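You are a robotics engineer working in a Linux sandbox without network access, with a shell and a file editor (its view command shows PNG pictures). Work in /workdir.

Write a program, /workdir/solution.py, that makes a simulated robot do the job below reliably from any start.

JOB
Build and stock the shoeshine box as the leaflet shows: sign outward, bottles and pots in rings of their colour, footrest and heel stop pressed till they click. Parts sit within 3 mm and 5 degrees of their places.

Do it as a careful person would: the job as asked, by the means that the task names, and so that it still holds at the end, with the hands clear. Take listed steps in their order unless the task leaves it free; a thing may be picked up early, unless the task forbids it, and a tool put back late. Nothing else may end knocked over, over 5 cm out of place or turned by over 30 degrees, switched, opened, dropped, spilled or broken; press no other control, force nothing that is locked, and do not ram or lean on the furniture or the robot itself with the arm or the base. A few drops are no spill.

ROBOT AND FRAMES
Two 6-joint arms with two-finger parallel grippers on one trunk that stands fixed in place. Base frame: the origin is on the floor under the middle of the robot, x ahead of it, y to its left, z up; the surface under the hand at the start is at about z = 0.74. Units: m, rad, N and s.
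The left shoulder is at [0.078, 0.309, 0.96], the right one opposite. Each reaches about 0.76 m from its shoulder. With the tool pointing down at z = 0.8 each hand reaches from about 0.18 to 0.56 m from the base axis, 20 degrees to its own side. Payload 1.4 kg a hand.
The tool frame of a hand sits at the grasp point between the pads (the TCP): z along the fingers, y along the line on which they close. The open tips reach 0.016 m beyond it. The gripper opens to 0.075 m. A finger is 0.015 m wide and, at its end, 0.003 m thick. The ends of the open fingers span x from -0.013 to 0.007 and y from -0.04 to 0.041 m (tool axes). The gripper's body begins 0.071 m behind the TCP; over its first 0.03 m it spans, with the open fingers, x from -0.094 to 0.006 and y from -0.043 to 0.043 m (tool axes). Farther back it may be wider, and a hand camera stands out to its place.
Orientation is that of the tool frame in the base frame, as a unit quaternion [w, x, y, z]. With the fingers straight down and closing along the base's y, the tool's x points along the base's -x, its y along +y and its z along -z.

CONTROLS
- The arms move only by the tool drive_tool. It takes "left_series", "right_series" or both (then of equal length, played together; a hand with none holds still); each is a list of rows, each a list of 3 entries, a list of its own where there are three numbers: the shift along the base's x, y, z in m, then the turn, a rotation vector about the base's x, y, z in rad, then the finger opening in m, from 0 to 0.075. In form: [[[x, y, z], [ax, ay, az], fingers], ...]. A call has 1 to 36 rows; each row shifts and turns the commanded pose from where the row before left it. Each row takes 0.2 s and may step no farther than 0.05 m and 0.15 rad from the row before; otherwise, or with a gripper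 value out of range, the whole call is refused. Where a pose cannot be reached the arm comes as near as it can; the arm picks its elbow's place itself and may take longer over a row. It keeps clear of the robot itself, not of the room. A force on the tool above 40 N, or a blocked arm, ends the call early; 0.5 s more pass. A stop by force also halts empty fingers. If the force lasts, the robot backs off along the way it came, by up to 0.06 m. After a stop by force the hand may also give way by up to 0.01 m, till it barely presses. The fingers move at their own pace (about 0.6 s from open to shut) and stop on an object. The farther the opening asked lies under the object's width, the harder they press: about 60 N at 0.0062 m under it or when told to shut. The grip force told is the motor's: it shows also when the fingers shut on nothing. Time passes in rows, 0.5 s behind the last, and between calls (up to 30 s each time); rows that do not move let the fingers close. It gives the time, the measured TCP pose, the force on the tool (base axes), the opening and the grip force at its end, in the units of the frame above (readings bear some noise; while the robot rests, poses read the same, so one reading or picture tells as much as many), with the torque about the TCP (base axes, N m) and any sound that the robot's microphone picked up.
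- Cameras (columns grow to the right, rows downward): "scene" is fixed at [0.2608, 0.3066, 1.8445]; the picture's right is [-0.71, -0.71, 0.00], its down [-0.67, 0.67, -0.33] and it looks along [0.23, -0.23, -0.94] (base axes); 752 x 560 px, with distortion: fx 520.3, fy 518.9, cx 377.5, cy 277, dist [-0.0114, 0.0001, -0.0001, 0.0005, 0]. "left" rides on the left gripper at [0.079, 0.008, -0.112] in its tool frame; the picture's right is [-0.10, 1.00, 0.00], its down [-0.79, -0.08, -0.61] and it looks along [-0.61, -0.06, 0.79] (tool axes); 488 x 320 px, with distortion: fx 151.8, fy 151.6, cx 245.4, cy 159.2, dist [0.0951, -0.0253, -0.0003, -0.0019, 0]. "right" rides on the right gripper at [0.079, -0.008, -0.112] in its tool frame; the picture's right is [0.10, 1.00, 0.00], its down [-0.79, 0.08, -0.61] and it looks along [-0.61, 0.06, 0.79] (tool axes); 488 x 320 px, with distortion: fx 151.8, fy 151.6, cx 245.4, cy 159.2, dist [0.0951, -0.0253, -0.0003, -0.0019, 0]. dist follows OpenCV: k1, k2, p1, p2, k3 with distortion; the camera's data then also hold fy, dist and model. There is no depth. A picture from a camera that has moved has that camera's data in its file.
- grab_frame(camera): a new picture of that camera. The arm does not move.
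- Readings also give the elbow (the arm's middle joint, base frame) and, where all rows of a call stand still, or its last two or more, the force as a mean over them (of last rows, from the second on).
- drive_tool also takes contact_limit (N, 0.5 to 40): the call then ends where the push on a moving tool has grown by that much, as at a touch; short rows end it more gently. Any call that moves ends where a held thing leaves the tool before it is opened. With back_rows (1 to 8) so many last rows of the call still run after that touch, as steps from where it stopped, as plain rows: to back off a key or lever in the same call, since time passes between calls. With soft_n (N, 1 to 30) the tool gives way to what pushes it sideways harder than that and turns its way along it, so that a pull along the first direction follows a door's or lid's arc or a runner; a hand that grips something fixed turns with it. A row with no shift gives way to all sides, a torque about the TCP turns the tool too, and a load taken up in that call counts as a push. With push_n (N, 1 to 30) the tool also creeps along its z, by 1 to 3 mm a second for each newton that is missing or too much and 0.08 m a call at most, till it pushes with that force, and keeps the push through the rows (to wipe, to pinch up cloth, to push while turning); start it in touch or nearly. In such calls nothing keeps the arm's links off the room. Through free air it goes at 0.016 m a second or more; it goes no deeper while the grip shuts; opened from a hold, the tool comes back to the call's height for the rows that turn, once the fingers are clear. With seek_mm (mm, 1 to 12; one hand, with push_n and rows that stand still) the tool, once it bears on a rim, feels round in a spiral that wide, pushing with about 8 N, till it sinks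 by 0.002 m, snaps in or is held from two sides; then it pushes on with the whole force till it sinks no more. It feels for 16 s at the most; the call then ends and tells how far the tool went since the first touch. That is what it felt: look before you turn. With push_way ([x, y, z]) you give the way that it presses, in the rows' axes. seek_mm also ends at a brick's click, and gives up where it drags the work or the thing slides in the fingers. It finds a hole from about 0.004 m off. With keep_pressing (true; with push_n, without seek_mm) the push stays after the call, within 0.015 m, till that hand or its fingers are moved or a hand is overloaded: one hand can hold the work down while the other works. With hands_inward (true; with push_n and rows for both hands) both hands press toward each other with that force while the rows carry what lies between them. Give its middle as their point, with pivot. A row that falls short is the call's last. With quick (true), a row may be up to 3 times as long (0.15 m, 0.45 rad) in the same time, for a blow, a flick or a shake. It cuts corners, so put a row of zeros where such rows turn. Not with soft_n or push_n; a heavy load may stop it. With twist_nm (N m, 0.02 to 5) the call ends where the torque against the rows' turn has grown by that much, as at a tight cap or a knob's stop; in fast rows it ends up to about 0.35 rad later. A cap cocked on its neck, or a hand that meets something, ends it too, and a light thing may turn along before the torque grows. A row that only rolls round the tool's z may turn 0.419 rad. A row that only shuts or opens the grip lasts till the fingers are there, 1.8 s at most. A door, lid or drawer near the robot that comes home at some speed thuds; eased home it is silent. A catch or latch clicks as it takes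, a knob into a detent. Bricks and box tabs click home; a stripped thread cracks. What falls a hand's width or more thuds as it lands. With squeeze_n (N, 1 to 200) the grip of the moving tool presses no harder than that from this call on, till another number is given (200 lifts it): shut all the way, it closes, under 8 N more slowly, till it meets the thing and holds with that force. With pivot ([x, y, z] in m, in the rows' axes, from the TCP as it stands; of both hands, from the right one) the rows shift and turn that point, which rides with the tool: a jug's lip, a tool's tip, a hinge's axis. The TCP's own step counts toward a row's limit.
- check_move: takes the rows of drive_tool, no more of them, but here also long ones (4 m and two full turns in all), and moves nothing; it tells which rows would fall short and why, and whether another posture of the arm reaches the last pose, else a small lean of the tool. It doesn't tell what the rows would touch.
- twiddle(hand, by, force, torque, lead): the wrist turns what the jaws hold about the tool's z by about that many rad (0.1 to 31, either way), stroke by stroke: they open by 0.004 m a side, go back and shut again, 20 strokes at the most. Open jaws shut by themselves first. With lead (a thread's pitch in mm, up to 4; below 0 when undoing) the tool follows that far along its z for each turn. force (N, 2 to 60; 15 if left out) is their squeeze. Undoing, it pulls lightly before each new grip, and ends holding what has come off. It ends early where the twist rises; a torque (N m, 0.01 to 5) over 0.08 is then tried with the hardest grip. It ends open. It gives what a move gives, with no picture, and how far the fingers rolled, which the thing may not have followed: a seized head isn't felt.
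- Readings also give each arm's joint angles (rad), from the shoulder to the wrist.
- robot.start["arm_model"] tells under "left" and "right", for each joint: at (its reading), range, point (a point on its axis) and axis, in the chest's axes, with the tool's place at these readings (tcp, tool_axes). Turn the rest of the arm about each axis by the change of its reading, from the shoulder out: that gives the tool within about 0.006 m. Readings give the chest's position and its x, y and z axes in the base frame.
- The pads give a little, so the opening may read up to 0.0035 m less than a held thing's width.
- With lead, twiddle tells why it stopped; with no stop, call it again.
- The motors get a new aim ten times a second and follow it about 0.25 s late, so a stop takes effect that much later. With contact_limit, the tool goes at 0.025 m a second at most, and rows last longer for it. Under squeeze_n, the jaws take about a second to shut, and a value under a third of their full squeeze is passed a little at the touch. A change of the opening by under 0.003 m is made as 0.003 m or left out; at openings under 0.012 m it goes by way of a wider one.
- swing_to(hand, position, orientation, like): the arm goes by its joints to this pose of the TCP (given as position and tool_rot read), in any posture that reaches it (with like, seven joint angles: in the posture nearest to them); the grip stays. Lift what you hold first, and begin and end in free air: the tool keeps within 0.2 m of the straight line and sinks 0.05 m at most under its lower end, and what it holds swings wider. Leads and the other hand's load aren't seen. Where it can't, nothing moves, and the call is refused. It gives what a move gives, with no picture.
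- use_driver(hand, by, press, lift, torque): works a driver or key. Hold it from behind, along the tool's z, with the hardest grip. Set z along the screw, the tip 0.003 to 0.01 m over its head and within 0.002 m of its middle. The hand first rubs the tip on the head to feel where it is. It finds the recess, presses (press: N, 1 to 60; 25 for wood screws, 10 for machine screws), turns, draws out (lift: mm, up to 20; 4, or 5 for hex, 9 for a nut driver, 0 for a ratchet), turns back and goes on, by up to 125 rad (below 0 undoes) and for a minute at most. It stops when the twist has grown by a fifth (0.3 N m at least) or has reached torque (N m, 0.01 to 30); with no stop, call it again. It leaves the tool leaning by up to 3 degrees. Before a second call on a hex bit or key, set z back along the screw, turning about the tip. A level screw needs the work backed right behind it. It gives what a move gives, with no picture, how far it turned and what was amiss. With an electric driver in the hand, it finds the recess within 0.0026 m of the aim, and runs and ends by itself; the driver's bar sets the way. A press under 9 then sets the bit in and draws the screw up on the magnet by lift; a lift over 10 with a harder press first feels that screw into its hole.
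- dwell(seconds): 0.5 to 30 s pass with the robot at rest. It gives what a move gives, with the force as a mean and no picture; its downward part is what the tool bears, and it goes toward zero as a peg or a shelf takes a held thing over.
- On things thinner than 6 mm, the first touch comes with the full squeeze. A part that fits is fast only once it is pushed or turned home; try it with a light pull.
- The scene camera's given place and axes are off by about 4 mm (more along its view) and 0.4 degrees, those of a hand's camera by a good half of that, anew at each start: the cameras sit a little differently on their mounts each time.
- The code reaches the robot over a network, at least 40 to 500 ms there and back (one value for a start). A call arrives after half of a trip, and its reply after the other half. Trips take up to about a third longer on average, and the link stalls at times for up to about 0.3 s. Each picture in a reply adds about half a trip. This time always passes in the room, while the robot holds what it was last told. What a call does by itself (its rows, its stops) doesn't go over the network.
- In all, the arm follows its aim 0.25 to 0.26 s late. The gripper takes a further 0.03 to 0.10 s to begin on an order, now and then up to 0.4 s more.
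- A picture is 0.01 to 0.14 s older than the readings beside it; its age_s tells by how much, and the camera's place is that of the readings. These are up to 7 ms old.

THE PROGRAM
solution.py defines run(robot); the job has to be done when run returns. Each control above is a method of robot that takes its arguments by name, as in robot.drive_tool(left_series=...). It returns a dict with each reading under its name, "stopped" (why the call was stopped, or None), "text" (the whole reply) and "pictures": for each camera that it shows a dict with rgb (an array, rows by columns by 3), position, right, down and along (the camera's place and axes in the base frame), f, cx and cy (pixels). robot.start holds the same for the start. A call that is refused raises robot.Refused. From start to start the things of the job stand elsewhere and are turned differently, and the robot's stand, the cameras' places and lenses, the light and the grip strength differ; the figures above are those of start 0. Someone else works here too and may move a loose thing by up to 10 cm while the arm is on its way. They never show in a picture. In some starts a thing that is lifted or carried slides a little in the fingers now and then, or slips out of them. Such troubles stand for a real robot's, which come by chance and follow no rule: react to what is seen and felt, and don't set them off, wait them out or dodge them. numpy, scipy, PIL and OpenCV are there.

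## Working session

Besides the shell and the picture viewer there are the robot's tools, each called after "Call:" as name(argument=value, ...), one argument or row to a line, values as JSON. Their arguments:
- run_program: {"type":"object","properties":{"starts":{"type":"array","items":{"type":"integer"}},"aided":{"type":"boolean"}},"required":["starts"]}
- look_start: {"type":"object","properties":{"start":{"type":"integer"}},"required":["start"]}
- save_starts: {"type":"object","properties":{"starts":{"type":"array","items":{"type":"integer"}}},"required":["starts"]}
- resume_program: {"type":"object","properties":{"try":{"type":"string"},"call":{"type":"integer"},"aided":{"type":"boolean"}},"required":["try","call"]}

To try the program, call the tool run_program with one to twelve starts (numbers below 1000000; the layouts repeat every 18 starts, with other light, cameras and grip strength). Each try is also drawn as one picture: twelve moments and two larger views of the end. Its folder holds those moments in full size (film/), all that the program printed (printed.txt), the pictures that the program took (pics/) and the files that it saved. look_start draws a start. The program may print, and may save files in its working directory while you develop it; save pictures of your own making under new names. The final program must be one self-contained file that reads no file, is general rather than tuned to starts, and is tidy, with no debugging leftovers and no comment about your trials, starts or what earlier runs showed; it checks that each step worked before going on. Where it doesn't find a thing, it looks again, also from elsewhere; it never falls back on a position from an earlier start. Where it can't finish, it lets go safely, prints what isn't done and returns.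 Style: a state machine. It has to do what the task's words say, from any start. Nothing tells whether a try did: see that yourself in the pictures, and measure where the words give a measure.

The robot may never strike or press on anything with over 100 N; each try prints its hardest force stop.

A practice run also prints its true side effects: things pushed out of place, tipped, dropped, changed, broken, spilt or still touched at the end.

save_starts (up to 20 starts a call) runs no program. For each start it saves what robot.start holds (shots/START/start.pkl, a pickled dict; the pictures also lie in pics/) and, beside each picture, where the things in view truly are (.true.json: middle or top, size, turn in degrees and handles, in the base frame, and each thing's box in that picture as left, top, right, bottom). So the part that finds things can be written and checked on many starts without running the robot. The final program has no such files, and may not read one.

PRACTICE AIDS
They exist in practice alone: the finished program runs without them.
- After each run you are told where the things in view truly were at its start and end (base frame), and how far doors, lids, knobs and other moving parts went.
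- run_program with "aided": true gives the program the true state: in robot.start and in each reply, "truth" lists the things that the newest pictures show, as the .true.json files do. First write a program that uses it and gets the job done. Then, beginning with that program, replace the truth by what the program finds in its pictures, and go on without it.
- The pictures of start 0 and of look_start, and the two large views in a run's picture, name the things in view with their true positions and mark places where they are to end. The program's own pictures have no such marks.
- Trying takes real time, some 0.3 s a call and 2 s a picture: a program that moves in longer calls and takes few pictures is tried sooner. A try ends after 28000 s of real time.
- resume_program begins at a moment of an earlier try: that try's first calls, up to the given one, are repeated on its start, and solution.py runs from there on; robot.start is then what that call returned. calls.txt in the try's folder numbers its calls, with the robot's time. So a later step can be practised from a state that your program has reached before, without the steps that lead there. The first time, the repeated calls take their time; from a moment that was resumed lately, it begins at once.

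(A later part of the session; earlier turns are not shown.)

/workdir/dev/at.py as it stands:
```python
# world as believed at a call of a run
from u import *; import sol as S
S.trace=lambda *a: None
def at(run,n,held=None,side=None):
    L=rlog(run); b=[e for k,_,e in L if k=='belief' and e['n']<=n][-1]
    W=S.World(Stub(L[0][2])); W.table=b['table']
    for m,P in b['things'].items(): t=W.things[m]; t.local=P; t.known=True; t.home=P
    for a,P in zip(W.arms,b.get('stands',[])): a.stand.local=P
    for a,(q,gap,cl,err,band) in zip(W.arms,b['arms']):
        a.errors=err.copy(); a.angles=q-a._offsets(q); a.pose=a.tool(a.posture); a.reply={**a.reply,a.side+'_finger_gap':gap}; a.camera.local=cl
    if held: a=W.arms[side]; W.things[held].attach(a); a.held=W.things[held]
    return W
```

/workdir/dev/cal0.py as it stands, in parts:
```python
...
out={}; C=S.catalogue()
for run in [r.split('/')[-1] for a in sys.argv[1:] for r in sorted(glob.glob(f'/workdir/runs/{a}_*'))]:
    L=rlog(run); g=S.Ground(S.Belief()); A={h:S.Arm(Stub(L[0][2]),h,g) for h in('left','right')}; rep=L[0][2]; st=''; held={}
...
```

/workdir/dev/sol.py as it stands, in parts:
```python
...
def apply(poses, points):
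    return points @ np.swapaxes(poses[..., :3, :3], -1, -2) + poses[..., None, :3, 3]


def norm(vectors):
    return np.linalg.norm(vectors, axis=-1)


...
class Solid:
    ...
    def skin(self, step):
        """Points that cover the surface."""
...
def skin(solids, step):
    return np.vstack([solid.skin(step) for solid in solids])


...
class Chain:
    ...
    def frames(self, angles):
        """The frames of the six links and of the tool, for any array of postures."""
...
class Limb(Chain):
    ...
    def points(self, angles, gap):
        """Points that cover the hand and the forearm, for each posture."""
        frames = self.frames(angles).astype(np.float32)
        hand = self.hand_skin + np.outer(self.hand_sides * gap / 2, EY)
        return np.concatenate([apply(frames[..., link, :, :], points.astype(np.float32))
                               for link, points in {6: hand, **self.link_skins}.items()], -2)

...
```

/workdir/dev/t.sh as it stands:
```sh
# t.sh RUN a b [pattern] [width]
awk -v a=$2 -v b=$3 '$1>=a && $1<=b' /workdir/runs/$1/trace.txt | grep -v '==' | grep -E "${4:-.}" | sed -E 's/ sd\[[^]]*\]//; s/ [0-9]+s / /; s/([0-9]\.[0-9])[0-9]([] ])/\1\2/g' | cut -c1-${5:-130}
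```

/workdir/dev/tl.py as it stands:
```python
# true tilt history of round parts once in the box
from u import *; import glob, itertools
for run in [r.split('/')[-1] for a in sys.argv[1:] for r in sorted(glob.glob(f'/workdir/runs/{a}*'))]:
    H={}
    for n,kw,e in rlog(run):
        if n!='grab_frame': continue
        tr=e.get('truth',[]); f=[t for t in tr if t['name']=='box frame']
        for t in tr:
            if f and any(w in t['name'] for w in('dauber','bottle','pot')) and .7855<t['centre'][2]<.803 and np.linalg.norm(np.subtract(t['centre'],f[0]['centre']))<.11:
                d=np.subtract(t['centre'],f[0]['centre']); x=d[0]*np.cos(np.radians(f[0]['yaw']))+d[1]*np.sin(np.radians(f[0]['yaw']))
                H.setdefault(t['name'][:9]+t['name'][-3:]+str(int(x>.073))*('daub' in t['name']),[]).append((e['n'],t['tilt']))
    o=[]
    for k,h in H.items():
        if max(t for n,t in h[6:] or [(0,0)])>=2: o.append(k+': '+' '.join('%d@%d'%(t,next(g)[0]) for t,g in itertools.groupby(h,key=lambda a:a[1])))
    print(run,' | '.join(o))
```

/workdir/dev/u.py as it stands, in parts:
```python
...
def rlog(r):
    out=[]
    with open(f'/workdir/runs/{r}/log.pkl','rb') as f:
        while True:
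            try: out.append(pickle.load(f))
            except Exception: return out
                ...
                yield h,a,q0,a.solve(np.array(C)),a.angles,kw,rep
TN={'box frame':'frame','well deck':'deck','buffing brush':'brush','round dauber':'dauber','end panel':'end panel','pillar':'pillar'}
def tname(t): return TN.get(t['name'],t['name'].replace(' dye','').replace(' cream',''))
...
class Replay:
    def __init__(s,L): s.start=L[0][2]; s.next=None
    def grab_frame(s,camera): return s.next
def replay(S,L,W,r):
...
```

```bash
cd /workdir/dev; export OMP_NUM_THREADS=1 OPENBLAS_NUM_THREADS=1; cat > ft.py <<'E'
# ft.py run name a b: fits of a thing
from u import *
run,name,a,b=sys.argv[1],sys.argv[2],int(sys.argv[3]),int(sys.argv[4])
print(' ; '.join('%d%s %.2f/%.2f/%.2f%s'%(e['n'],(e['side'] or 's')[0],*e['fits'][name][1:4],' M'*int(e['fits'][name][4])) for k,_,e in rlog(run) if k=='belief' and a<=e['n']<=b and name in e['fits']))
E
python ft.py 032_start39 frame 34 48;  python ft.py 032_start39 frame 104 135; python ft.py 032_start39 "sign panel" 34 60; python ov.py 032_start39 1.3 - 34 36 38 44
```

```text
36l 0.17/0.62/0.50 ; 38r 0.45/0.81/0.58 ; 42l 0.10/0.47/0.62
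109r 0.46/0.81/0.57 M ; 113l 0.25/0.52/0.15 ; 121l 0.10/0.60/0.76 ; 126l 0.13/0.59/0.75 ; 129l 0.06/0.58/0.76 ; 131r 0.27/0.65/0.17 ; 132l 0.13/0.59/0.72 ; 135l 0.10/0.52/0.70
34l 0.89/0.70/0.50 ; 36l 0.84/0.78/0.47 ; 38r 0.37/0.34/0.94 ; 42l 0.89/0.78/0.47 ; 44l 0.66/0.83/0.46 ; 46l 0.66/0.82/0.46 ; 47l 0.62/0.81/0.46 ; 49l 0.65/0.80/0.46 ; 50l 0.66/0.82/0.46 ; 52l 0.65/0.81/0.46 ; 53l 0.87/0.83/0.43 ; 55l 0.87/0.80/0.45 ; 57l 0.80/0.79/0.45 ; 59l 0.72/0.76/0.45
(832, 1268, 3)
```

View /workdir/v/ov.png

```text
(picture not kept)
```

```bash
cd /workdir/dev; export OMP_NUM_THREADS=1 OPENBLAS_NUM_THREADS=1; cat > jumps.py <<'E'
# jumps of true places of things on the table, and fit statistics
from u import *; import glob, collections
st=collections.defaultdict(list)
for run in [r.split('/')[-1] for a in sys.argv[1:] for r in sorted(glob.glob(f'/workdir/runs/{a}_*'))]:
    last={}; out=[]; held=None; state=''
    for k,kw,e in rlog(run):
        if k=='trace': state=e['a'][1]; cur=e['a'][2]
        if k=='op' and e['name']=='take': last={n:v for n,v in last.items() if not e['args'][1][1].startswith(n)}; held=e['args'][1][1]
        if k=='op' and e['name'] in('leave','lose'): held=None
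        if k=='grab_frame':
            names=[tname(t) for t in e.get('truth',[])]
            for t,n in zip(e.get('truth',[]),names):
                if n in('pillar','dauber','end panel') or held and held.startswith(n): continue
                if n in last and (d:=np.linalg.norm(np.subtract(t['centre'],last[n]['centre'])))>(.005 if n=='frame' else .015) and (t['centre'][2]<.79 and 'panel' not in n or n=='frame'): out.append('%s@%d %s:%s %dmm %d°'%(n,e['n'],state[:5],str(cur)[:9],d*1e3,t['yaw']-last[n]['yaw']))
                last[n]=t
        if k=='belief' and run[4:] not in('start5','start42','start38','start39','start23'):
            for n,f in e['fits'].items():
                if f[3]>.5 and e['side']: st[n.rstrip(' 12')].append(f[1:3])
    if out: print(run[1:3]+run[9:],'; '.join(out[:4]))
for n,v in st.items():
    v=np.array(v); print(n,len(v),np.percentile(v[:,0],(2,10,50)).round(2),np.percentile(v[:,1],(2,10,50)).round(2))
E
python jumps.py 021 025 031 032
```

```text
214 frame@233 GRASP:long pane 5mm 0°
216 heel stop@670 APPRO:heel stop 92mm -6°
257 brown pot@324 APPRO:brown pot 77mm 2°
258 black pot@293 APPRO:black pot 80mm 0°
259 black pot@309 APPRO:black pot 69mm -2°
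3236 frame@57 LOWER:sign pane 13mm -2°; frame@60 LOWER:sign pane 6mm 0°; frame@87 CARRY:sign pane 12mm -1°
3238 footrest@516 FIND:deck 18mm -5°
3239 frame@36 CARRY:sign pane 38mm 3°
3242 frame@211 CARRY:deck 202mm -8°; white bottle@211 CARRY:deck 23mm -7°; frame@218 ALIGN:deck 5mm -1°
325 frame@199 CARRY:deck 185mm 2°; white bottle@199 CARRY:deck 143mm -49°; brush@199 CARRY:deck 63mm -22°
frame 1305 [0.66 0.73 0.81] [0.38 0.67 0.85]
sign panel 1753 [0.32 0.47 0.86] [0.26 0.4  0.7 ]
footrest 3310 [0.54 0.74 0.93] [0.45 0.62 0.83]
pillar 5939 [0.62 0.76 0.89] [0.37 0.63 0.82]
dauber 5173 [0.6  0.73 0.88] [0.48 0.72 0.96]
block 2360 [0.53 0.7  0.85] [0.67 0.84 0.94]
heel stop 2554 [0.56 0.69 0.86] [0.03 0.49 0.84]
deck 3615 [0.69 0.78 0.92] [0.49 0.79 0.94]
long panel 1631 [0.55 0.71 0.87] [0.48 0.62 0.75]
end panel 3159 [0.3  0.64 0.84] [0.17 0.32 0.71]
rack 2146 [0.43 0.52 0.66] [0.61 0.82 0.9 ]
white bottle 2444 [0.53 0.66 0.78] [0.19 0.44 0.81]
black bottle 2129 [0.51 0.65 0.83] [0.17 0.32 0.67]
red pot 2424 [0.66 0.75 0.86] [0.27 0.45 0.66]
brown pot 2157 [0.66 0.76 0.86] [0.43 0.66 0.83]
black pot 2019 [0.65 0.74 0.87] [0.14 0.42 0.79]
brush 1920 [0.6  0.71 0.87] [0.63 0.74 0.88]
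brown bottle 1943 [0.62 0.72 0.86] [0.39 0.57 0.81]
```

```bash
cd /workdir/dev; export OMP_NUM_THREADS=1 OPENBLAS_NUM_THREADS=1; python tl.py 032 | cut -c1-200; ./t.sh 032_start37 655 684 "" 150 | grep -v "==" | head -16; ./t.sh 032_start40 66 74 "view|found" 150; ./t.sh 032_start40 164 172 "view|found" 150;  ./t.sh 032_start40 650 654 "view|found" 150; ./t.sh 032_start52 666 688 "" 150 | grep -v == | head -12; cat > /tmp/a.py <<'E'
import sys; sys.path.insert(0,'/workdir/dev')
from at import *
from scipy.spatial import KDTree
for run,n,q in(('032_start5',199,[1.05,0.31,0.03,-1.26,0.17,0.08]),('032_start5',258,None)):
    W=at(run,n); l,r=W.arms; q=r.posture if q is None else np.array(q)
    A=r.points(q,.075); B=l.points(l.posture,.05); d,i=KDTree(B).query(A); k=d.argmin(); print(d.min(),A[k],B[i[k]], KDTree(B[::3]).query(A[::5])[0].min())
    U=S.apply(l.frames(l.posture)[1],S.skin(l.link_solids[1],.01)); print('upper',KDTree(U).query(A)[0].min(), len(l.hand_skin),len(A))
E
python /tmp/a.py
```

```text
032_start36 
032_start37 round dauber0: 5@676 4@714 3@824 2@868
032_start38 
032_start39 round dauber0: 3@742 2@745 1@772 0@775
032_start40 round dauber0: 4@468 3@471 2@478 1@489 0@498
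032_start41 
032_start42 
032_start49 
032_start5 
032_start51 
032_start52 round dauber1: 4@526 3@529 2@539 1@598 0@665
032_start53 
656 watch left dauber 1 [-0.3 0.9 -0.4 -0.5 -1.0 -1.4] 1.42
658 align [2.6 4.3 -7.7] [1.6 -0.7 0.0] 14.7 fit 0.7 err[0.3 0.1 -0.3] tilt 0
661 align [-0.5 0.1 1.4] [0.3 0.3 0.0] 1.8 fit 0.8 err[-0.3 0.1 -0.5] tilt 1
664 align [-0.7 -0.6 -2.0] [0.1 0.4 0.0] 1.0 fit 0.8 err[-0.3 -0.2 -0.0] tilt 2
667 entered 8.6 fit 0.7 err[0.3 0.4 -0.0] tilt 0
667 straighten [0.9 -0.1 0.0] [1.2 -0.3 -0.0] 1.7 fit 0.7 err[0.3 0.4 -0.0] tilt 0
670 straighten [1.1 -0.0 1.1] [0.3 0.2 0.0] 1.0 fit 0.7 err[0.4 -0.2 -0.2] tilt 1
673 seated 33.4 fit 0.7 err[1.1 1.5 -0.7] tilt 1
673 straighten [0.4 -0.6 0.0] [-0.2 0.2 0.0] 0.7 fit 0.7 err[1.1 1.5 -0.7] tilt 1
677 seated -0.3 fit 0.6 err[1.0 4.7 -1.6] tilt 5
677 straighten [0.1 -3.7 0.0] [-0.6 -0.4 -0.0] 5.8 fit 0.6 err[1.0 4.7 -1.6] tilt 5
680 straighten [-0.7 -3.2 -0.3] [0.2 -0.1 -0.0] 5.1 fit 0.7 err[1.0 3.8 -1.4] tilt 5
683    view right dauber 1 moved 0.62/0.80/0.55
66    view right deck 0.80/0.11/1.00
70    view right deck 0.79/0.30/1.00
165    view left sign panel 0.31/0.76/0.63
172    view None block moved 0.95/0.97/1.00
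653    view left footrest 0.00/0.00/0.88
654    view left footrest 0.00/0.00/0.88
654 found footrest [1.0 0.5] [0.3 0.0 0.7] 1.00
666    view right brown pot 0.55/0.19/0.85
666 check [-0.1 -0.1 -1.2] [-0.3 0.0 0.0] fit 0.95
666 hop right True 9.9 heel stop [-10.2 0.0 26.5] -50.00
670    view right pillar 1 0.00/0.00/1.00
672    view right pillar 1 0.06/0.01/0.94, heel stop 0.53/0.29/0.98
672 grasp off [1.9 -3.4 1.0] [-0.4 -0.2 -0.1]
674    view right pillar 1 0.00/0.01/0.94, heel stop 0.60/0.26/0.98
674 grasp off [1.7 -3.6 0.8] [-0.4 -0.1 -0.2]
674 mishap the heel stop is not between the fingers
676    view right pillar 1 0.06/0.01/0.94, heel stop 0.60/0.28/0.98
688 hop right False 10.9 heel stop [-13.3 0.0 18.0] -90.00
0.0331203226951387 [0.28 0.17 1.13] [0.3  0.19 1.15] 0.036991640071491985
upper 0.010028031291987939 1643 1942
0.04024700514000566 [0.36 0.13 1.1 ] [0.35 0.15 1.13] 0.045664518246205224
upper 0.0057122804859624544 1643 1942
```

```bash
cd /workdir; cat src/40_belief.py | sed -n 1,113p | grep -v '^$'; grep -n "JOINT_LOW\|leeway" src/*.py | cut -c1-150
```

```text
# ------------------------------------------------------------------------------ belief
def spread(shift_mm, turn_deg):
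    """The covariance of a pose with these standard deviations."""
    return np.diag(np.r_[np.broadcast_to(shift_mm, 3) * MM,
                         np.broadcast_to(turn_deg, 3) * DEG] ** 2)
def tolerances(shift_mm, turn_deg):
    """Weights that measure a shift and a turn in these units."""
    return np.sqrt(np.linalg.inv(spread(shift_mm, turn_deg)))
def both(turn):
    return block_diag(turn, turn)
class Belief:
    """One Kalman filter over the errors of all places, of the cameras and of the arms."""
    def __init__(self):
        self.covariance = np.zeros((0, 0))
        self.members = []
    def enrol(self, member, covariance):
        first = len(self.covariance)
        self.covariance = block_diag(self.covariance, covariance)
        self.members.append(member)
        return slice(first, len(self.covariance))
    def rows(self, member, block):
        result = np.zeros((len(block), len(self.covariance)))
        result[:, member.slot] = block
        return result
    def doubt(self, jacobian):
        return jacobian @ self.covariance @ jacobian.T
    def update(self, jacobian, information, pull):
        cross = self.covariance @ jacobian.T
        gain = cross @ np.linalg.inv(np.eye(len(pull)) + information @ jacobian @ cross)
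        self.covariance -= gain @ information @ cross.T
        self.covariance = (self.covariance + self.covariance.T) / 2
        step = gain @ pull
        for member in self.members:
            member.correct(step[member.slot])
    def rewrite(self, member, rows, noise):
        """Makes the member's errors a mix of all present errors, plus noise."""
        cross = rows @ self.covariance
        self.covariance[member.slot], self.covariance[:, member.slot] = cross, cross.T
        self.covariance[member.slot, member.slot] = cross @ rows.T + noise
    def loosen(self, member, noise, keep=1.0):
        self.rewrite(member, self.rows(member, np.eye(len(noise)) * keep), noise)
class Ground:
    """The base frame, as the root that things and cameras hang on."""
    pose = np.eye(4)
    def __init__(self, belief):
        self.belief = belief
    def jacobian(self, point):
        return np.zeros((6, len(self.belief.covariance)))
class Node:
    """Something with an uncertain pose on its parent."""
    def __init__(self, parent, place, covariance):
        self.belief, self.parent = parent.belief, parent
        self.local = inverse(parent.pose) @ place
        self.slot = self.belief.enrol(self, covariance)
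    @property
    def pose(self):
        return self.parent.pose @ self.local
    def correct(self, step):
        self.local = nudged(self.local, step)
    def jacobian(self, point):
        """How all errors shift a point that rides on the node, and how they turn the node."""
        own = both(self.parent.pose[:3, :3])
        own[:3, 3:] = np.cross(own[3:, 3:].T, point - self.pose[:3, 3]).T
        return self.parent.jacobian(point) + self.belief.rows(self, own)
    def against(self, other):
        """How all errors move the node as seen from the other one."""
        origin = self.pose[:3, 3]
        return self.jacobian(origin) - other.jacobian(origin)
    def shake(self, point, covariance):
        """Adds doubt of shifts along the parent's axes, and of turns about a point."""
        lever = np.eye(6)
        lever[:3, 3:] = np.cross(self.local[:3, 3] - apply(inverse(self.parent.pose), point),
                                 np.eye(3))
        self.belief.loosen(self, lever @ covariance @ lever.T)
    def attach(self, parent):
        """Hangs the node on another parent without moving it."""
        rows = both(parent.pose[:3, :3].T) @ self.against(parent)
        self.local, self.parent = inverse(parent.pose) @ self.pose, parent
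        self.belief.rewrite(self, rows, np.zeros((6, 6)))
    def reset(self, parent, place, covariance):
        self.local, self.parent = inverse(parent.pose) @ place, parent
        self.belief.loosen(self, covariance, keep=0.0)
src/50_arm.py:10:JOINT_LOW = np.array([-2.0, -1.4, -1.0, -3.0, -1.25, -1.99])
src/50_arm.py:119:        lacking = np.maximum(0, np.minimum(0.03, self.leeway(angles))[:, None] - 1e-6
src/50_arm.py:120:                             - self.leeway(options))
src/50_arm.py:122:        return np.clip(best, JOINT_LOW, JOINT_HIGH)
src/50_arm.py:125:    def leeway(angles):
src/50_arm.py:126:        return np.minimum(angles - JOINT_LOW, JOINT_HIGH - angles).min(axis=-1)
src/70_planner.py:97:def strain(arm, tools, depth, least_leeway=0.04):
src/70_planner.py:100:    leeway = arm.leeway(angles)
src/70_planner.py:101:    cost = (3 * np.exp(-np.maximum(leeway, 0) / 0.08) + 0.3 * angles[..., 4] ** 2
src/70_planner.py:104:    fit = (leeway > least_leeway) & (tools[..., 2, 2] < -0.1) & (abs(tools[..., 2, 1]) < 0.26)
src/70_planner.py:125:    costs = stances(arm, kind, grasp, just_over, relief, PLACE_PLAY / 2, least_leeway=-0.02)
src/80_pilot.py:18:    return np.clip(arm.solve(hand_pose(place, swing, pitch * DEG)), JOINT_LOW, JOINT_HIGH)
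src/80_pilot.py:70:        start = np.clip(arm.posture, JOINT_LOW, JOINT_HIGH)
src/80_pilot.py:113:        path = np.clip(arm.line(goal, speed), JOINT_LOW, JOINT_HIGH)
src/80_pilot.py:143:        value = (worth(eyes) * (arm.leeway(postures) > 0.08) * (arm.self_clearance(postures) > 0.09)
src/90_job.py:261:        self.pilot.travel(arm, np.clip(arm.solve(tool), JOINT_LOW, JOINT_HIGH))
src/90_job.py:285:            if norm(off[:3]) > 30 * MM or arm.leeway(arm.solve(aim())) < -0.08:
```

```bash
cd /workdir && ls src dev && cat src/90_job*
```

```text
dev:
a1.py
a2.py
a3.py
a4.py
a5.py
at.py
c0.py
cal.pkl
cal0.py
cal1.py
cal2.py
cal3.py
cams.py
col.py
collect.py
dims.py
drift.py
drift2.py
e2.py
e3.py
e4.py
e5.py
e6.py
e7.py
ed.py
ev.py
f0.py
fin.py
ft.py
g1.py
g2.py
hs.py
ih.py
ik.pkl
jm.py
jumps.py
k0.py
lag.pkl
lag.py
lagp.py
lagq.py
lagr.py
lim.py
lim2.py
lo.py
mkw.py
mock.sh
oor.py
ov.py
p1.py
p2.py
rec.py
resync.py
rv.py
sm.py
sol.py
t.sh
t1.py
t2.py
t3.py
t4.py
t5.py
t6.py
t7.py
tl.py
tr.py
u.py
v1.py
v2.py
w1.py
w2.py
w3.py
w4.py
w5.py
w6.py
worlds

src:
10_geometry.py
20_shapes.py
30_vision.py
40_belief.py
50_arm.py
55_kinds.py
60_world.py
70_planner.py
80_pilot.py
90_job.py


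# ----------------------------------------------------------------------- state machine

State = enum.Enum("State", "SURVEY ORIENT CHOOSE FIND PREPARE PLAN APPROACH GRASP DRAG CARRY ALIGN "
                           "ENTER BACK_OUT LOWER PRESS SET_ASIDE RELEASE CHECK RECOVER REVIEW "
                           "FINISH END")
FRONT_LABEL = grid(np.linspace(-13, 13, 14), [-84], np.linspace(3, BASE_TOP - 3, 3)) * MM
SEAT_TOLERANCE = np.array([3 * MM, 5 * DEG])
AIM_HEIGHT, ENTERED, PANEL_LEAD, SWAY = 6 * MM, 3 * MM, 9 * MM, 2.6 * MM
WIGGLE = 0.008
CLICK_FORCES = (14, 22, 30, 35, 39)


class Job:
    """The state machine.  Each state is a method that returns the next state."""

    def __init__(self, robot):
        self.world = World(robot)
        self.pilot = Pilot(self.world)
        self.things = self.world.things
        self.frame = self.things["frame"]
        self.placed, self.clicked = {}, set()
        self.tries = collections.Counter()
        self.shunned = {}
        self.step = self.hop = self.thing = self.arm = self.watcher = None
        self.problem = ""

    def run(self):
        state = State.SURVEY
        while state is not State.END:
            trace("==", state.name, self.thing and self.thing.name) #DEV
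            try:
                state = getattr(self, state.name.lower())()
            except (Mishap, self.world.robot.Refused) as mishap:
                self.problem = str(mishap)
                trace("mishap", self.problem) #DEV
                state = State.RECOVER if self._may(60, "recover") else State.END
        undone = ", ".join(step.name for step in self._open_steps())
        print(f"Not done: {undone} ({self.problem})." if undone
              else "The box is built and stocked.")

    def _may(self, most, *what):
        """Counts a try, and tells whether it is within the limit."""
        self.tries[what] += 1
        return self.tries[what] <= most

    def _give_up(self, problem):
        self.problem = problem
        return State.FINISH

    def _open_steps(self):
        return [step for step in STEPS if step not in self.placed]

    def _due_steps(self):
        """The open steps of the leaflet's first unfinished picture."""
        steps = self._open_steps()
        return [step for step in steps if step.number == steps[0].number]

    def _parts_for(self, step):
        parts = [thing for thing in self.things.values()
                 if thing.kind is self.things[step.name].kind and thing not in self.placed.values()]
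        return [part for part in parts if part.known and self._has_entered(step, part)] or parts

    def _seat_of(self, step):
        """Where a part belongs, going by the part that guides it."""
        guide = next((each for each in self.placed if each.name == step.guide), None)
        frame = self.placed[guide].pose @ inverse(guide.seat) if guide else self.frame.pose
        return Spot(frame @ step.seat, step.depth * MM)

    def _misfit(self, step, part):
        """How far a part is off its seat, as a share of what is allowed."""
        twist = twist_between(part.pose, part.nearest(self._seat_of(step).pose))
        return (norm(twist.reshape(2, 3)) / SEAT_TOLERANCE).max()

    def _has_entered(self, step, part):
        seat, corners = self._seat_of(step), part.shape.corners
        offsets = apply(part.pose, corners) - apply(part.nearest(seat.pose), corners)
        return norm(offsets[:, :2]).max() < 15 * MM and offsets[:, 2].max() < seat.depth - 2 * MM

    def _target(self):
        return self._seat_of(self.step) if self.hop.final else self.hop.spot

    def _goal(self):
        return self.thing.nearest(self._target().pose)

    def _tool_over(self, height):
        """The tool pose that holds the part this high over its goal."""
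        return shifted(self._goal(), height * EZ) @ inverse(self.thing.local)

    def _height(self, points=None):
        """How far the highest of these points of the part still has to go down."""
        points = self.thing.shape.corners if points is None else points
        return (apply(self.thing.pose, points) - apply(self._goal(), points))[:, 2].max()

    def _all_in_sight(self):
        """Looks for lost things in the views at hand, and tells whether none stays lost."""
        return all([self.world.find_again(thing) for thing in self.world.known() if thing.lost])

    def _begin(self, hop):
        self.hop, self.thing, self.arm = hop, hop.thing, hop.arm
        shunned = self.shunned.setdefault(hop.thing, np.zeros((2, len(hop.thing.kind.grasps))))
        shunned[hop.choice] += 1
        trace("hop", hop.arm.side, hop.final, hop.cost, hop.thing.name, hop.tool[:3, 3] / MM, np.arctan2(-hop.tool[2, 0], -hop.tool[2, 2]) / DEG) #DEV
        return State.APPROACH

    def survey(self):
        """Looks over the table with both hands and finds everything on it."""
        self.world.forget()
        self.pilot.park(self.world.arms[0])
        for arm in reversed(self.world.arms):
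            list(self.pilot.look_around(arm, 6 * self.tries["survey",]))
        self.world.look()
        missing = self.world.find_all()
        trace("survey", missing, self.world.agreement()) #DEV
        if self._may(2, "survey") and (missing or self.world.agreement() < 0.9):
            return State.SURVEY
        return self._give_up("the frame was not found") if "frame" in missing else State.ORIENT

    def orient(self):
        """Looks for the FRONT label on the frame's near side."""
        frame, world = self.frame, self.world
        if frame.pose[:3, 1] @ (frame.middle - world.arms[0].stand.pose[:3, 3]) < 0:
            world.turn_round(frame)
        label, outward = apply(frame.pose, FRONT_LABEL).mean(axis=0), -frame.pose[:3, 1]
        self.pilot.watch(world.arms, frame, FRONT_LABEL,
                         lambda eyes: (eyes - label) @ outward / norm(eyes - label) ** 2.5)
        share = world.evidence(frame, FRONT_LABEL, -EY, "label")[0]
        trace("label", share) #DEV
        if share < 0.1:
            world.turn_round(frame)
        cheat(self) #DEV
        return State.CHOOSE

    def choose(self):
        """Goes on with the leaflet, once all that this takes is in sight."""
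        if not self._open_steps():
            return State.REVIEW
        if not self._may(14, "choose", len(self.placed)):
            return State.FINISH
        found = all(part.known for step in self._due_steps() for part in self._parts_for(step))
        return State.PREPARE if found and self.frame.known and self._all_in_sight() else State.FIND

    def find(self):
        """Looks for what is missing, from one place after the other."""
        needed = [self.frame] + [part for step in self._due_steps()
                                 for part in self._parts_for(step)]
        wanted = [thing for thing in self.things.values()
                  if thing.lost or not thing.known and thing in needed]
        arms = sorted(self.world.arms, key=lambda arm: arm is not self.arm)
        views = itertools.chain(map(self.world.look, [*arms, None]), *[
            self.pilot.look_around(arm, 5 * self.tries["search",]) for arm in arms])
        for least in itertools.chain((SURE_FIND for _ in views), [LIKELY_FIND]):
            wanted = [thing for thing in wanted if not self.world.find_again(thing, least)]
            if not wanted:
                return State.CHOOSE
        self.problem = f"the {wanted[0].name} was not found"
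        for thing in wanted:
            self.world.write_off(thing)
        in_vain = any(thing in needed for thing in wanted) and not self._may(2, "search")
        return State.FINISH if in_vain else State.CHOOSE

    def prepare(self):
        """Brings the frame within reach, and clears away parts that the box would hem in."""
        world, frame, steps = self.world, self.frame, self._open_steps()
        spot = better_place(world, frame, steps)
        hop = spot and plan_hop(world, frame, spot, self.shunned.get(frame, 0))
        if hop and hop.final and self._may(4, "drag"):
            return self._begin(dataclasses.replace(hop, final=False))
        for step in steps[len(self._due_steps()):]:
            part = self.things[step.name]
            coming = [(self.things[each.name].shape.solids, self._seat_of(each).pose)
                      for each in steps if each.number < step.number]
            if (part.known and norm(part.middle - frame.middle) < 0.25
                    and gets_hemmed_in(world, part, coming)):
                hop = plan_hop(world, part, self._seat_of(step), self.shunned.get(part, 0), coming)
                if hop and self._may(3, "clear", part):
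                    return self._begin(hop)
        return State.PLAN

    def plan(self):
        """Picks part, arm and grasp, and if need be a place to set the part down on the way."""
        for self.step in self._due_steps():
            hops = [plan_hop(self.world, part, self._seat_of(self.step), self.shunned.get(part, 0))
                    for part in self._parts_for(self.step)]
            if any(hops):
                return self._begin(min(filter(None, hops), key=lambda hop: hop.cost))
        self.problem = f"the {self.step.name} is out of reach"
        for part in self._parts_for(self.step):
            self.world.write_off(part)
        return State.CHOOSE if self._may(2, "reach", self.step) else State.FINISH

    def approach(self):
        """Brings the open hand over the part, looks again, and lowers it round the part."""
        arm, thing, planned = self.arm, self.thing, self.thing.pose
        rise = max(thing.top - self.hop.grip[2, 3], 0) + 40 * MM
        self.pilot.park(self.pilot.other(arm))
        arm.opening = min(arm.opening, self.hop.opening)
        self.pilot.travel(arm, arm.raised(arm.solve(self.hop.grip)[None], [rise])[0])
        arm.set_fingers(self.hop.opening)
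        if not self.world.confirm(arm, thing) or not self._all_in_sight():
            return State.FIND
        if norm(twist_between(planned, thing.pose) * (1, 1, 1, 0.05, 0.05, 0.05)) > 10 * MM:
            return State.CHOOSE
        grip = arm.solve(self.hop.grip)
        way = arm.raised(np.tile(grip, (9, 1)), np.r_[np.linspace(rise - 5 * MM, 10 * MM, 8), 0])
        self.pilot.make_room(arm, way)
        arm.follow(np.vstack([way[0], paced(arm, way[:-1], SINKING_SPEED),
                              paced(arm, way[-2:], SINKING_SPEED / 2)]))
        return State.GRASP

    def grasp(self):
        """Closes the fingers on the part and makes sure that they hold it."""
        arm, thing = self.arm, self.thing
        for enough in np.array([2, 2, 2.5, 12]) * MM:
            self.world.look(arm)
            goal = self.hop.grip
            off = twist_between(arm.pose, goal)
            trace("grasp off", off[:3] / MM, off[3:] / DEG) #DEV
            if thing.lost or norm(off[:3]) > 12 * MM:
                raise Mishap(f"the {thing.name} is not between the fingers")
            if norm(off[:3]) < enough or not arm.adjust(goal, goal[:3, 3], tolerances(1.2, 1.5)):
                break
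        arm.set_fingers(0)
        trace("gap", arm.gap / MM, self.hop.width / MM) #DEV
        if not arm.holds(self.hop.width):
            arm.set_fingers(self.hop.opening)
            raise Mishap(f"the fingers missed the {thing.name}")
        self.world.take(arm, thing, self.hop.tool, self.hop.lean)
        arm.clicked, self.watcher = False, None
        return State.DRAG if thing is self.frame else State.CARRY

    def drag(self):
        """Slides the frame over the table, aiming farther by what the soft arm falls short."""
        beyond = np.zeros(6)
        for _ in range(4):
            self.pilot.glide(self.arm, nudged(self._tool_over(0), beyond), 0.025, free=False)
            self.world.look(self.arm)
            lack = twist_between(self.arm.pose, self._tool_over(0)) * (1, 1, 0, 0, 0, 1)
            trace("note drag", lack[:2] / MM, lack[5] / DEG) #DEV
            if norm(tolerances(4, 2) @ lack) < 1:
                break
            beyond = np.clip(beyond + 0.8 * lack, *np.outer((-1, 1), np.repeat((0.025, 0.1), 3)))
        return State.RELEASE

    def carry(self):
        """Carries the part to just over its target, unless it is in its seat already."""
        arm, thing, target = self.arm, self.thing, self._target()
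        first = self._may(1, "carry", self.hop)
        if first and self.hop.final and self._has_entered(self.step, thing):
            if not self.step.clicks:
                self.pilot.glide(arm, self._tool_over(6 * MM), 0.03, free=False)
                self._look_at_work()
            return State.LOWER
        cost, symmetry = holding(arm, target, Relief(self.world, thing))
        trace("carry cost", cost) #DEV
        if cost == np.inf or self.tries["carry", self.hop] > 4:
            return State.SET_ASIDE
        tool = shifted(target.pose, (target.depth + HOVER) * EZ) @ symmetry @ inverse(thing.local)
        self.watcher, thing.hints[1:] = None, [target.pose]
        self.pilot.travel(arm, np.clip(arm.solve(tool), JOINT_LOW, JOINT_HIGH))
        self._look_at_work()
        return State.ALIGN if self.hop.final else State.LOWER

    def _second_look(self, arms, points):
        """Has a hand look at points of the part from another side than the last view did."""
        target = apply(self.thing.pose, points).mean(axis=0)
        ray = unit(target - self.world.views[-1].pose[:3, 3])
        return self.pilot.watch(arms, self.thing, points, lambda eyes: norm(
            np.cross(unit(target - eyes), ray)) / (norm(target - eyes) + self.thing.shape.radius))

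    def _look_at_work(self):
        if not self.arm.holds(self.hop.width):
            raise Mishap(f"the {self.thing.name} has left the fingers")
        for arm in filter(None, (self.watcher, self.arm)):
            self.world.look(arm)

    def _steer(self, aim, foot, weights, free):
        """Corrects the hand by sight till a point of the part is where the aim puts it."""
        arm = self.arm
        for _ in range(5 if free else 2):
            point = self.thing.pose @ pose(foot)
            off = twist_between(point, aim() @ inverse(arm.pose) @ point)
            trace("align" if free else "straighten", off[:3] / MM, off[3:] / DEG, norm(weights @ off), report(self)) #DEV
            if norm(off[:3]) > 30 * MM or arm.leeway(arm.solve(aim())) < -0.08:
                raise Mishap(f"the {self.thing.name} is far off its way")
            if norm(weights @ off) < 1.7 or not arm.adjust(aim(), point[:3, 3], weights, free):
                break
            self._look_at_work()

    def _feet(self):
        """The points of the part that go in one after the other.  A panel goes in end by end."""
        if "panel" not in self.thing.name:
            return [np.zeros(3)]
        eye = (inverse(self.thing.pose) @ self.arm.camera.pose)[:3, 3]
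        near = np.sign(eye[0]) * self.thing.shape.corners[:, 0].max() * EX
        return [near, -near]

    def _over_rim(self, foot):
        """The tool pose from which a nod sets a foot on the rim, each try a little elsewhere."""
        count, lean = self.tries["landing", self.hop], 0.0
        shift = 0.8 * MM * np.sqrt(count) * rot(2.4 * count * EZ)[1]
        shift[2] = self._target().depth - MM
        if foot.any():
            shift[0], lean = -3 * MM * np.sign(foot[0]), PANEL_LEAD / (2 * foot[0])
        landing = self._goal() @ pose(foot + shift) @ turned(EY, lean) @ pose(-foot)
        return self.arm.lifted(landing @ inverse(self.thing.local), AIM_HEIGHT,
                               apply(self.thing.local, foot)[0])

    def _weights(self, shifts, sweep):
        """Tolerances along the part's axes, and for how far a turn may sweep its far end."""
        length = np.ptp(self.thing.shape.corners[:, 0]) / MM
        yaw = 20 if self.thing.kind.folds == ROUND else min(sweep / length / DEG, sweep)
        return tolerances(shifts, (0.9, 0.8, yaw)) @ both(self.thing.pose[:3, :3].T)

    def align(self):
        """Lines the part up with its seat, just over the rim."""
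        arm, thing, foot = self.arm, self.thing, self._feet()[0]
        if self.frame.lost:
            self.problem = "the box has moved"
            return State.SET_ASIDE
        tricky = thing.kind.folds < ROUND or self.step.leans or self.tries["landing", self.hop]
        if tricky and not self.watcher:
            helper, corners = self.pilot.other(arm), thing.shape.corners
            if self._second_look([helper], corners[corners[:, 2] < thing.shape.middle[2]]):
                self.watcher = helper
        weights = (self._weights((0.8, 0.6, 2), 2) if foot.any()
                   else self._weights((0.55, 0.55, 2.5), 1.2))
        self._steer(lambda: self._over_rim(foot), foot,
                    weights @ arm.after_nod(apply(thing.pose, foot)[0]), free=True)
        return State.ENTER

    def _sunk(self, points=None):
        """How far all these points of the part have passed the rim."""
        return self._target().depth - self._height(points)

    def _is_in(self):
        return self._sunk() > min(ENTERED, self._target().depth / 2)

    def _feel_in(self, foot):
        """Feels an end of a panel into its slot.  The second end follows as the panel levels."""
        arm, thing, point = self.arm, self.thing, apply(self.thing.local, foot)[0]
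        if self._sunk(-foot) > ENTERED:
            back = -1.5 * MM * unit(foot)
            goal = self._goal() @ pose(back + (self._target().depth - 9 * MM) * EZ)
            early = thing.pose @ pose((inverse(thing.pose) @ goal)[0, 3] * EX)
            way = [place @ inverse(thing.local) for place in (early, goal)]
        else:
            way = [arm.lifted(arm.pose, self._sunk(foot) + rise, point) for rise in (MM, -7 * MM)]
        swayed = thing.pose @ pose(-foot) @ turned(EZ, SWAY / (2 * foot[0])) @ pose(foot)
        arm.feel_way(*way, [arm.step(swayed @ inverse(thing.local), apply(thing.pose, foot)[0],
                                     self._weights((1, 0.4, 0.7), 8))])
        self.world.jolt(arm)
        self._look_at_work()
        trace("entered", self._sunk(foot) / MM, self._sunk(-foot) / MM, report(self)) #DEV
        return self._sunk(foot) > ENTERED

    def enter(self):
        """Lets the part down a little way into its seat."""
        feet = self._feet()
        if len(feet) == 1:
            self.arm.nod(self._sunk() - 9 * MM, self.thing.local[:3, 3])
            self._look_at_work()
            trace("entered", self._sunk() / MM, report(self)) #DEV
        else:
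            for foot in feet:
                if not (self._feel_in(foot) or self._feel_in(foot)):
                    break
        return State.LOWER if self._is_in() else State.BACK_OUT

    def back_out(self):
        """Lifts a part off the rim on which it has landed."""
        if not self._may(12, "landing", self.hop):
            self.problem = f"the {self.thing.name} would not go in"
            return State.SET_ASIDE
        rise = AIM_HEIGHT + 1.4 * max(0, *map(self._sunk, self._feet()))
        self.pilot.glide(self.arm, shifted(self.arm.pose, rise * EZ), 0.03, free=False)
        self.world.jolt(self.arm)
        self._look_at_work()
        return State.ALIGN

    def lower(self):
        """Slides the part down by a stage, having set it straight."""
        arm, origin, point = self.arm, np.zeros(3), self.thing.local[:3, 3]
        height, stall = self._height(origin), ("stall", self.hop, self.tries["carry", self.hop])
        last = height < 8 * MM
        play = 3 if not self.hop.final else 0.65 if last else 1.3
        self._steer(lambda: arm.lifted(self._tool_over(height * (not last)), height * last, point),
                    1.5 * self.thing.shape.middle, self._weights((play, play, 3), 3), free=False)
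        if last:
            arm.nod(-max(self._height(), 0) - (3 + 4 * self.tries[stall]) * MM, point)
        elif self.tries[stall] % 2:
            arm.feel_way(arm.pose, self._tool_over(height - 8 * MM), WIGGLE * WRIST)
        else:
            stage = np.clip(2 * self._sunk(), 12 * MM, 40 * MM)
            self.pilot.glide(arm, self._tool_over(max(height - stage, 3 * MM)), 0.04, free=False)
        if self.watcher and self.step.leans:
            self.world.jolt(arm, 1.5)
        self._look_at_work()
        trace("seated", self._height() / MM, report(self)) #DEV
        if self.hop.final and not self._is_in():
            return State.BACK_OUT
        if not last and height - self._height(origin) > 2.5 * MM:
            return State.LOWER
        if last and self.hop.final and self.step.clicks:
            return State.PRESS
        if self._height() < (2 if self.hop.final else 3.5) * MM:
            return State.RELEASE
        if not self._may(3, *stall):
            self.problem = f"the {self.thing.name} jams"
            return State.RELEASE if self._height(origin) < 6 * MM else State.CARRY
        self.world.jolt(arm)
        self._look_at_work()
        return State.LOWER

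    def press(self):
        """Presses harder and harder till the part clicks."""
        arm, point = self.arm, self.thing.middle
        self.pilot.park(self.pilot.other(arm))
        for force in CLICK_FORCES:
            if not arm.clicked and force < arm.strength(point):
                arm.press(force, point)
                trace("press", force, arm.clicked, self._height() / MM) #DEV
        return State.RELEASE

    def set_aside(self):
        """Picks a free place for a part that cannot go on as it is held."""
        relief = Relief(self.world, self.thing)
        options = [(holding(self.arm, spot, relief)[0], spot)
                   for spot in free_spots(self.world, self.thing.kind, relief)]
        cost, spot = min(options, key=lambda option: option[0], default=(np.inf, None))
        if not self._may(8, "set aside", self.thing):
            return self._give_up(f"there is no place to set the {self.thing.name} down")
        if cost == np.inf:
            self.pilot.let_down(self.arm)
            self.world.lose(self.arm)
            return State.CHOOSE
        self.hop = dataclasses.replace(self.hop, spot=spot, final=False)
        return State.CARRY

    def release(self):
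        """Lets go and draws the hand straight up."""
        arm, thing, goal = self.arm, self.thing, self._goal()
        if self.hop.final and arm.clicked:
            self.clicked.add(self.step)
        arm.set_fingers(widest_opening(arm, Relief(self.world, thing)), rows=3)
        self.world.leave(arm, self.frame if self.hop.final else self.world.ground)
        if not self.hop.final:
            self.world.pin(thing, goal, tolerances((100, 100, 0.1), (0.05, 0.05, 100)))
        rise = max(thing.top - arm.pose[2, 3], 0) + 35 * MM
        way = arm.raised(np.tile(arm.posture, (8, 1)), np.linspace(0, rise, 8))
        arm.follow(paced(arm, way, SINKING_SPEED))
        if self.watcher:
            self.world.look(self.watcher)
        self.world.confirm(arm, thing)
        return State.CHECK if self.hop.final else State.CHOOSE

    def check(self):
        """Sees whether the part sits where it belongs."""
        step, thing = self.step, self.thing
        limit = 0.8 + 0.15 * self.tries["refit", step]
        fit = self.world.views[-1].fits[thing]
        if not (fit and fit.sure) or self._misfit(step, thing) > limit:
            self._second_look(self.world.arms, thing.shape.skin)
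        off = twist_between(thing.pose, self._goal()) #DEV
        trace("check", off[:3] / MM, off[3:] / DEG, report(self)) #DEV
        misfit = np.inf if thing.lost else self._misfit(step, thing)
        if misfit > 1.1 or misfit > limit and plan_hop(self.world, thing, self._seat_of(step)):
            self.tries["refit", step] += 1
            self.problem = f"the {thing.name} does not sit right"
        elif step.clicks and step not in self.clicked:
            self.problem = f"the {thing.name} has not clicked"
        else:
            self.world.pin(thing, self._goal(), tolerances((1, 1, 0.4), 1))
            self.placed[step], thing.seated = thing, True
        return State.CHOOSE

    def recover(self):
        """Takes stock after something unforeseen."""
        arm = self.arm
        self.world.wait(1.5)
        if arm and arm.held:
            if arm.clicked or arm.opening > 0 or arm.held is self.frame:
                return State.RELEASE
            arm.set_fingers(0)
            if arm.holds(self.hop.width):
                return State.CARRY
            self.world.lose(arm)
        return State.CHOOSE if self.frame.known else State.SURVEY

    def review(self):
        """Looks the finished box over with both hands, and reopens steps whose part is gone."""
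        if not self._may(2, "review"):
            return State.FINISH
        deck, views = self.things["deck"], []
        for arm in self.world.arms:
            self.pilot.park(self.pilot.other(arm))
            views.append(self.pilot.watch([arm], deck, deck.shape.skin, lambda eyes: (
                eyes - deck.middle)[:, 2] / (0.2 + norm(eyes - deck.middle)) ** 2))
        for step, part in list(self.placed.items()):
            fits = [fit for view in views if view and (fit := view.fits[part]) and fit.shown > 0.5]
            if fits and not any(fit.good or fit.fill > 0.15 for fit in fits):
                trace("note gone", part.name) #DEV
                self.problem = f"the {part.name} has come out of place"
                self.world.write_off(self.placed.pop(step))
        return State.CHOOSE if self._open_steps() else State.FINISH

    def finish(self):
        """Lets down what is still held, and takes both hands clear."""
        for arm in self.world.arms:
            if arm.held:
                self.pilot.let_down(arm)
                self.world.leave(arm, self.world.ground)
        for arm in sorted(self.world.arms, key=lambda arm: -arm.pose[2, 3]):
            self.pilot.park(arm)
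        return State.END


def run(robot):
    Job(robot).run()
```

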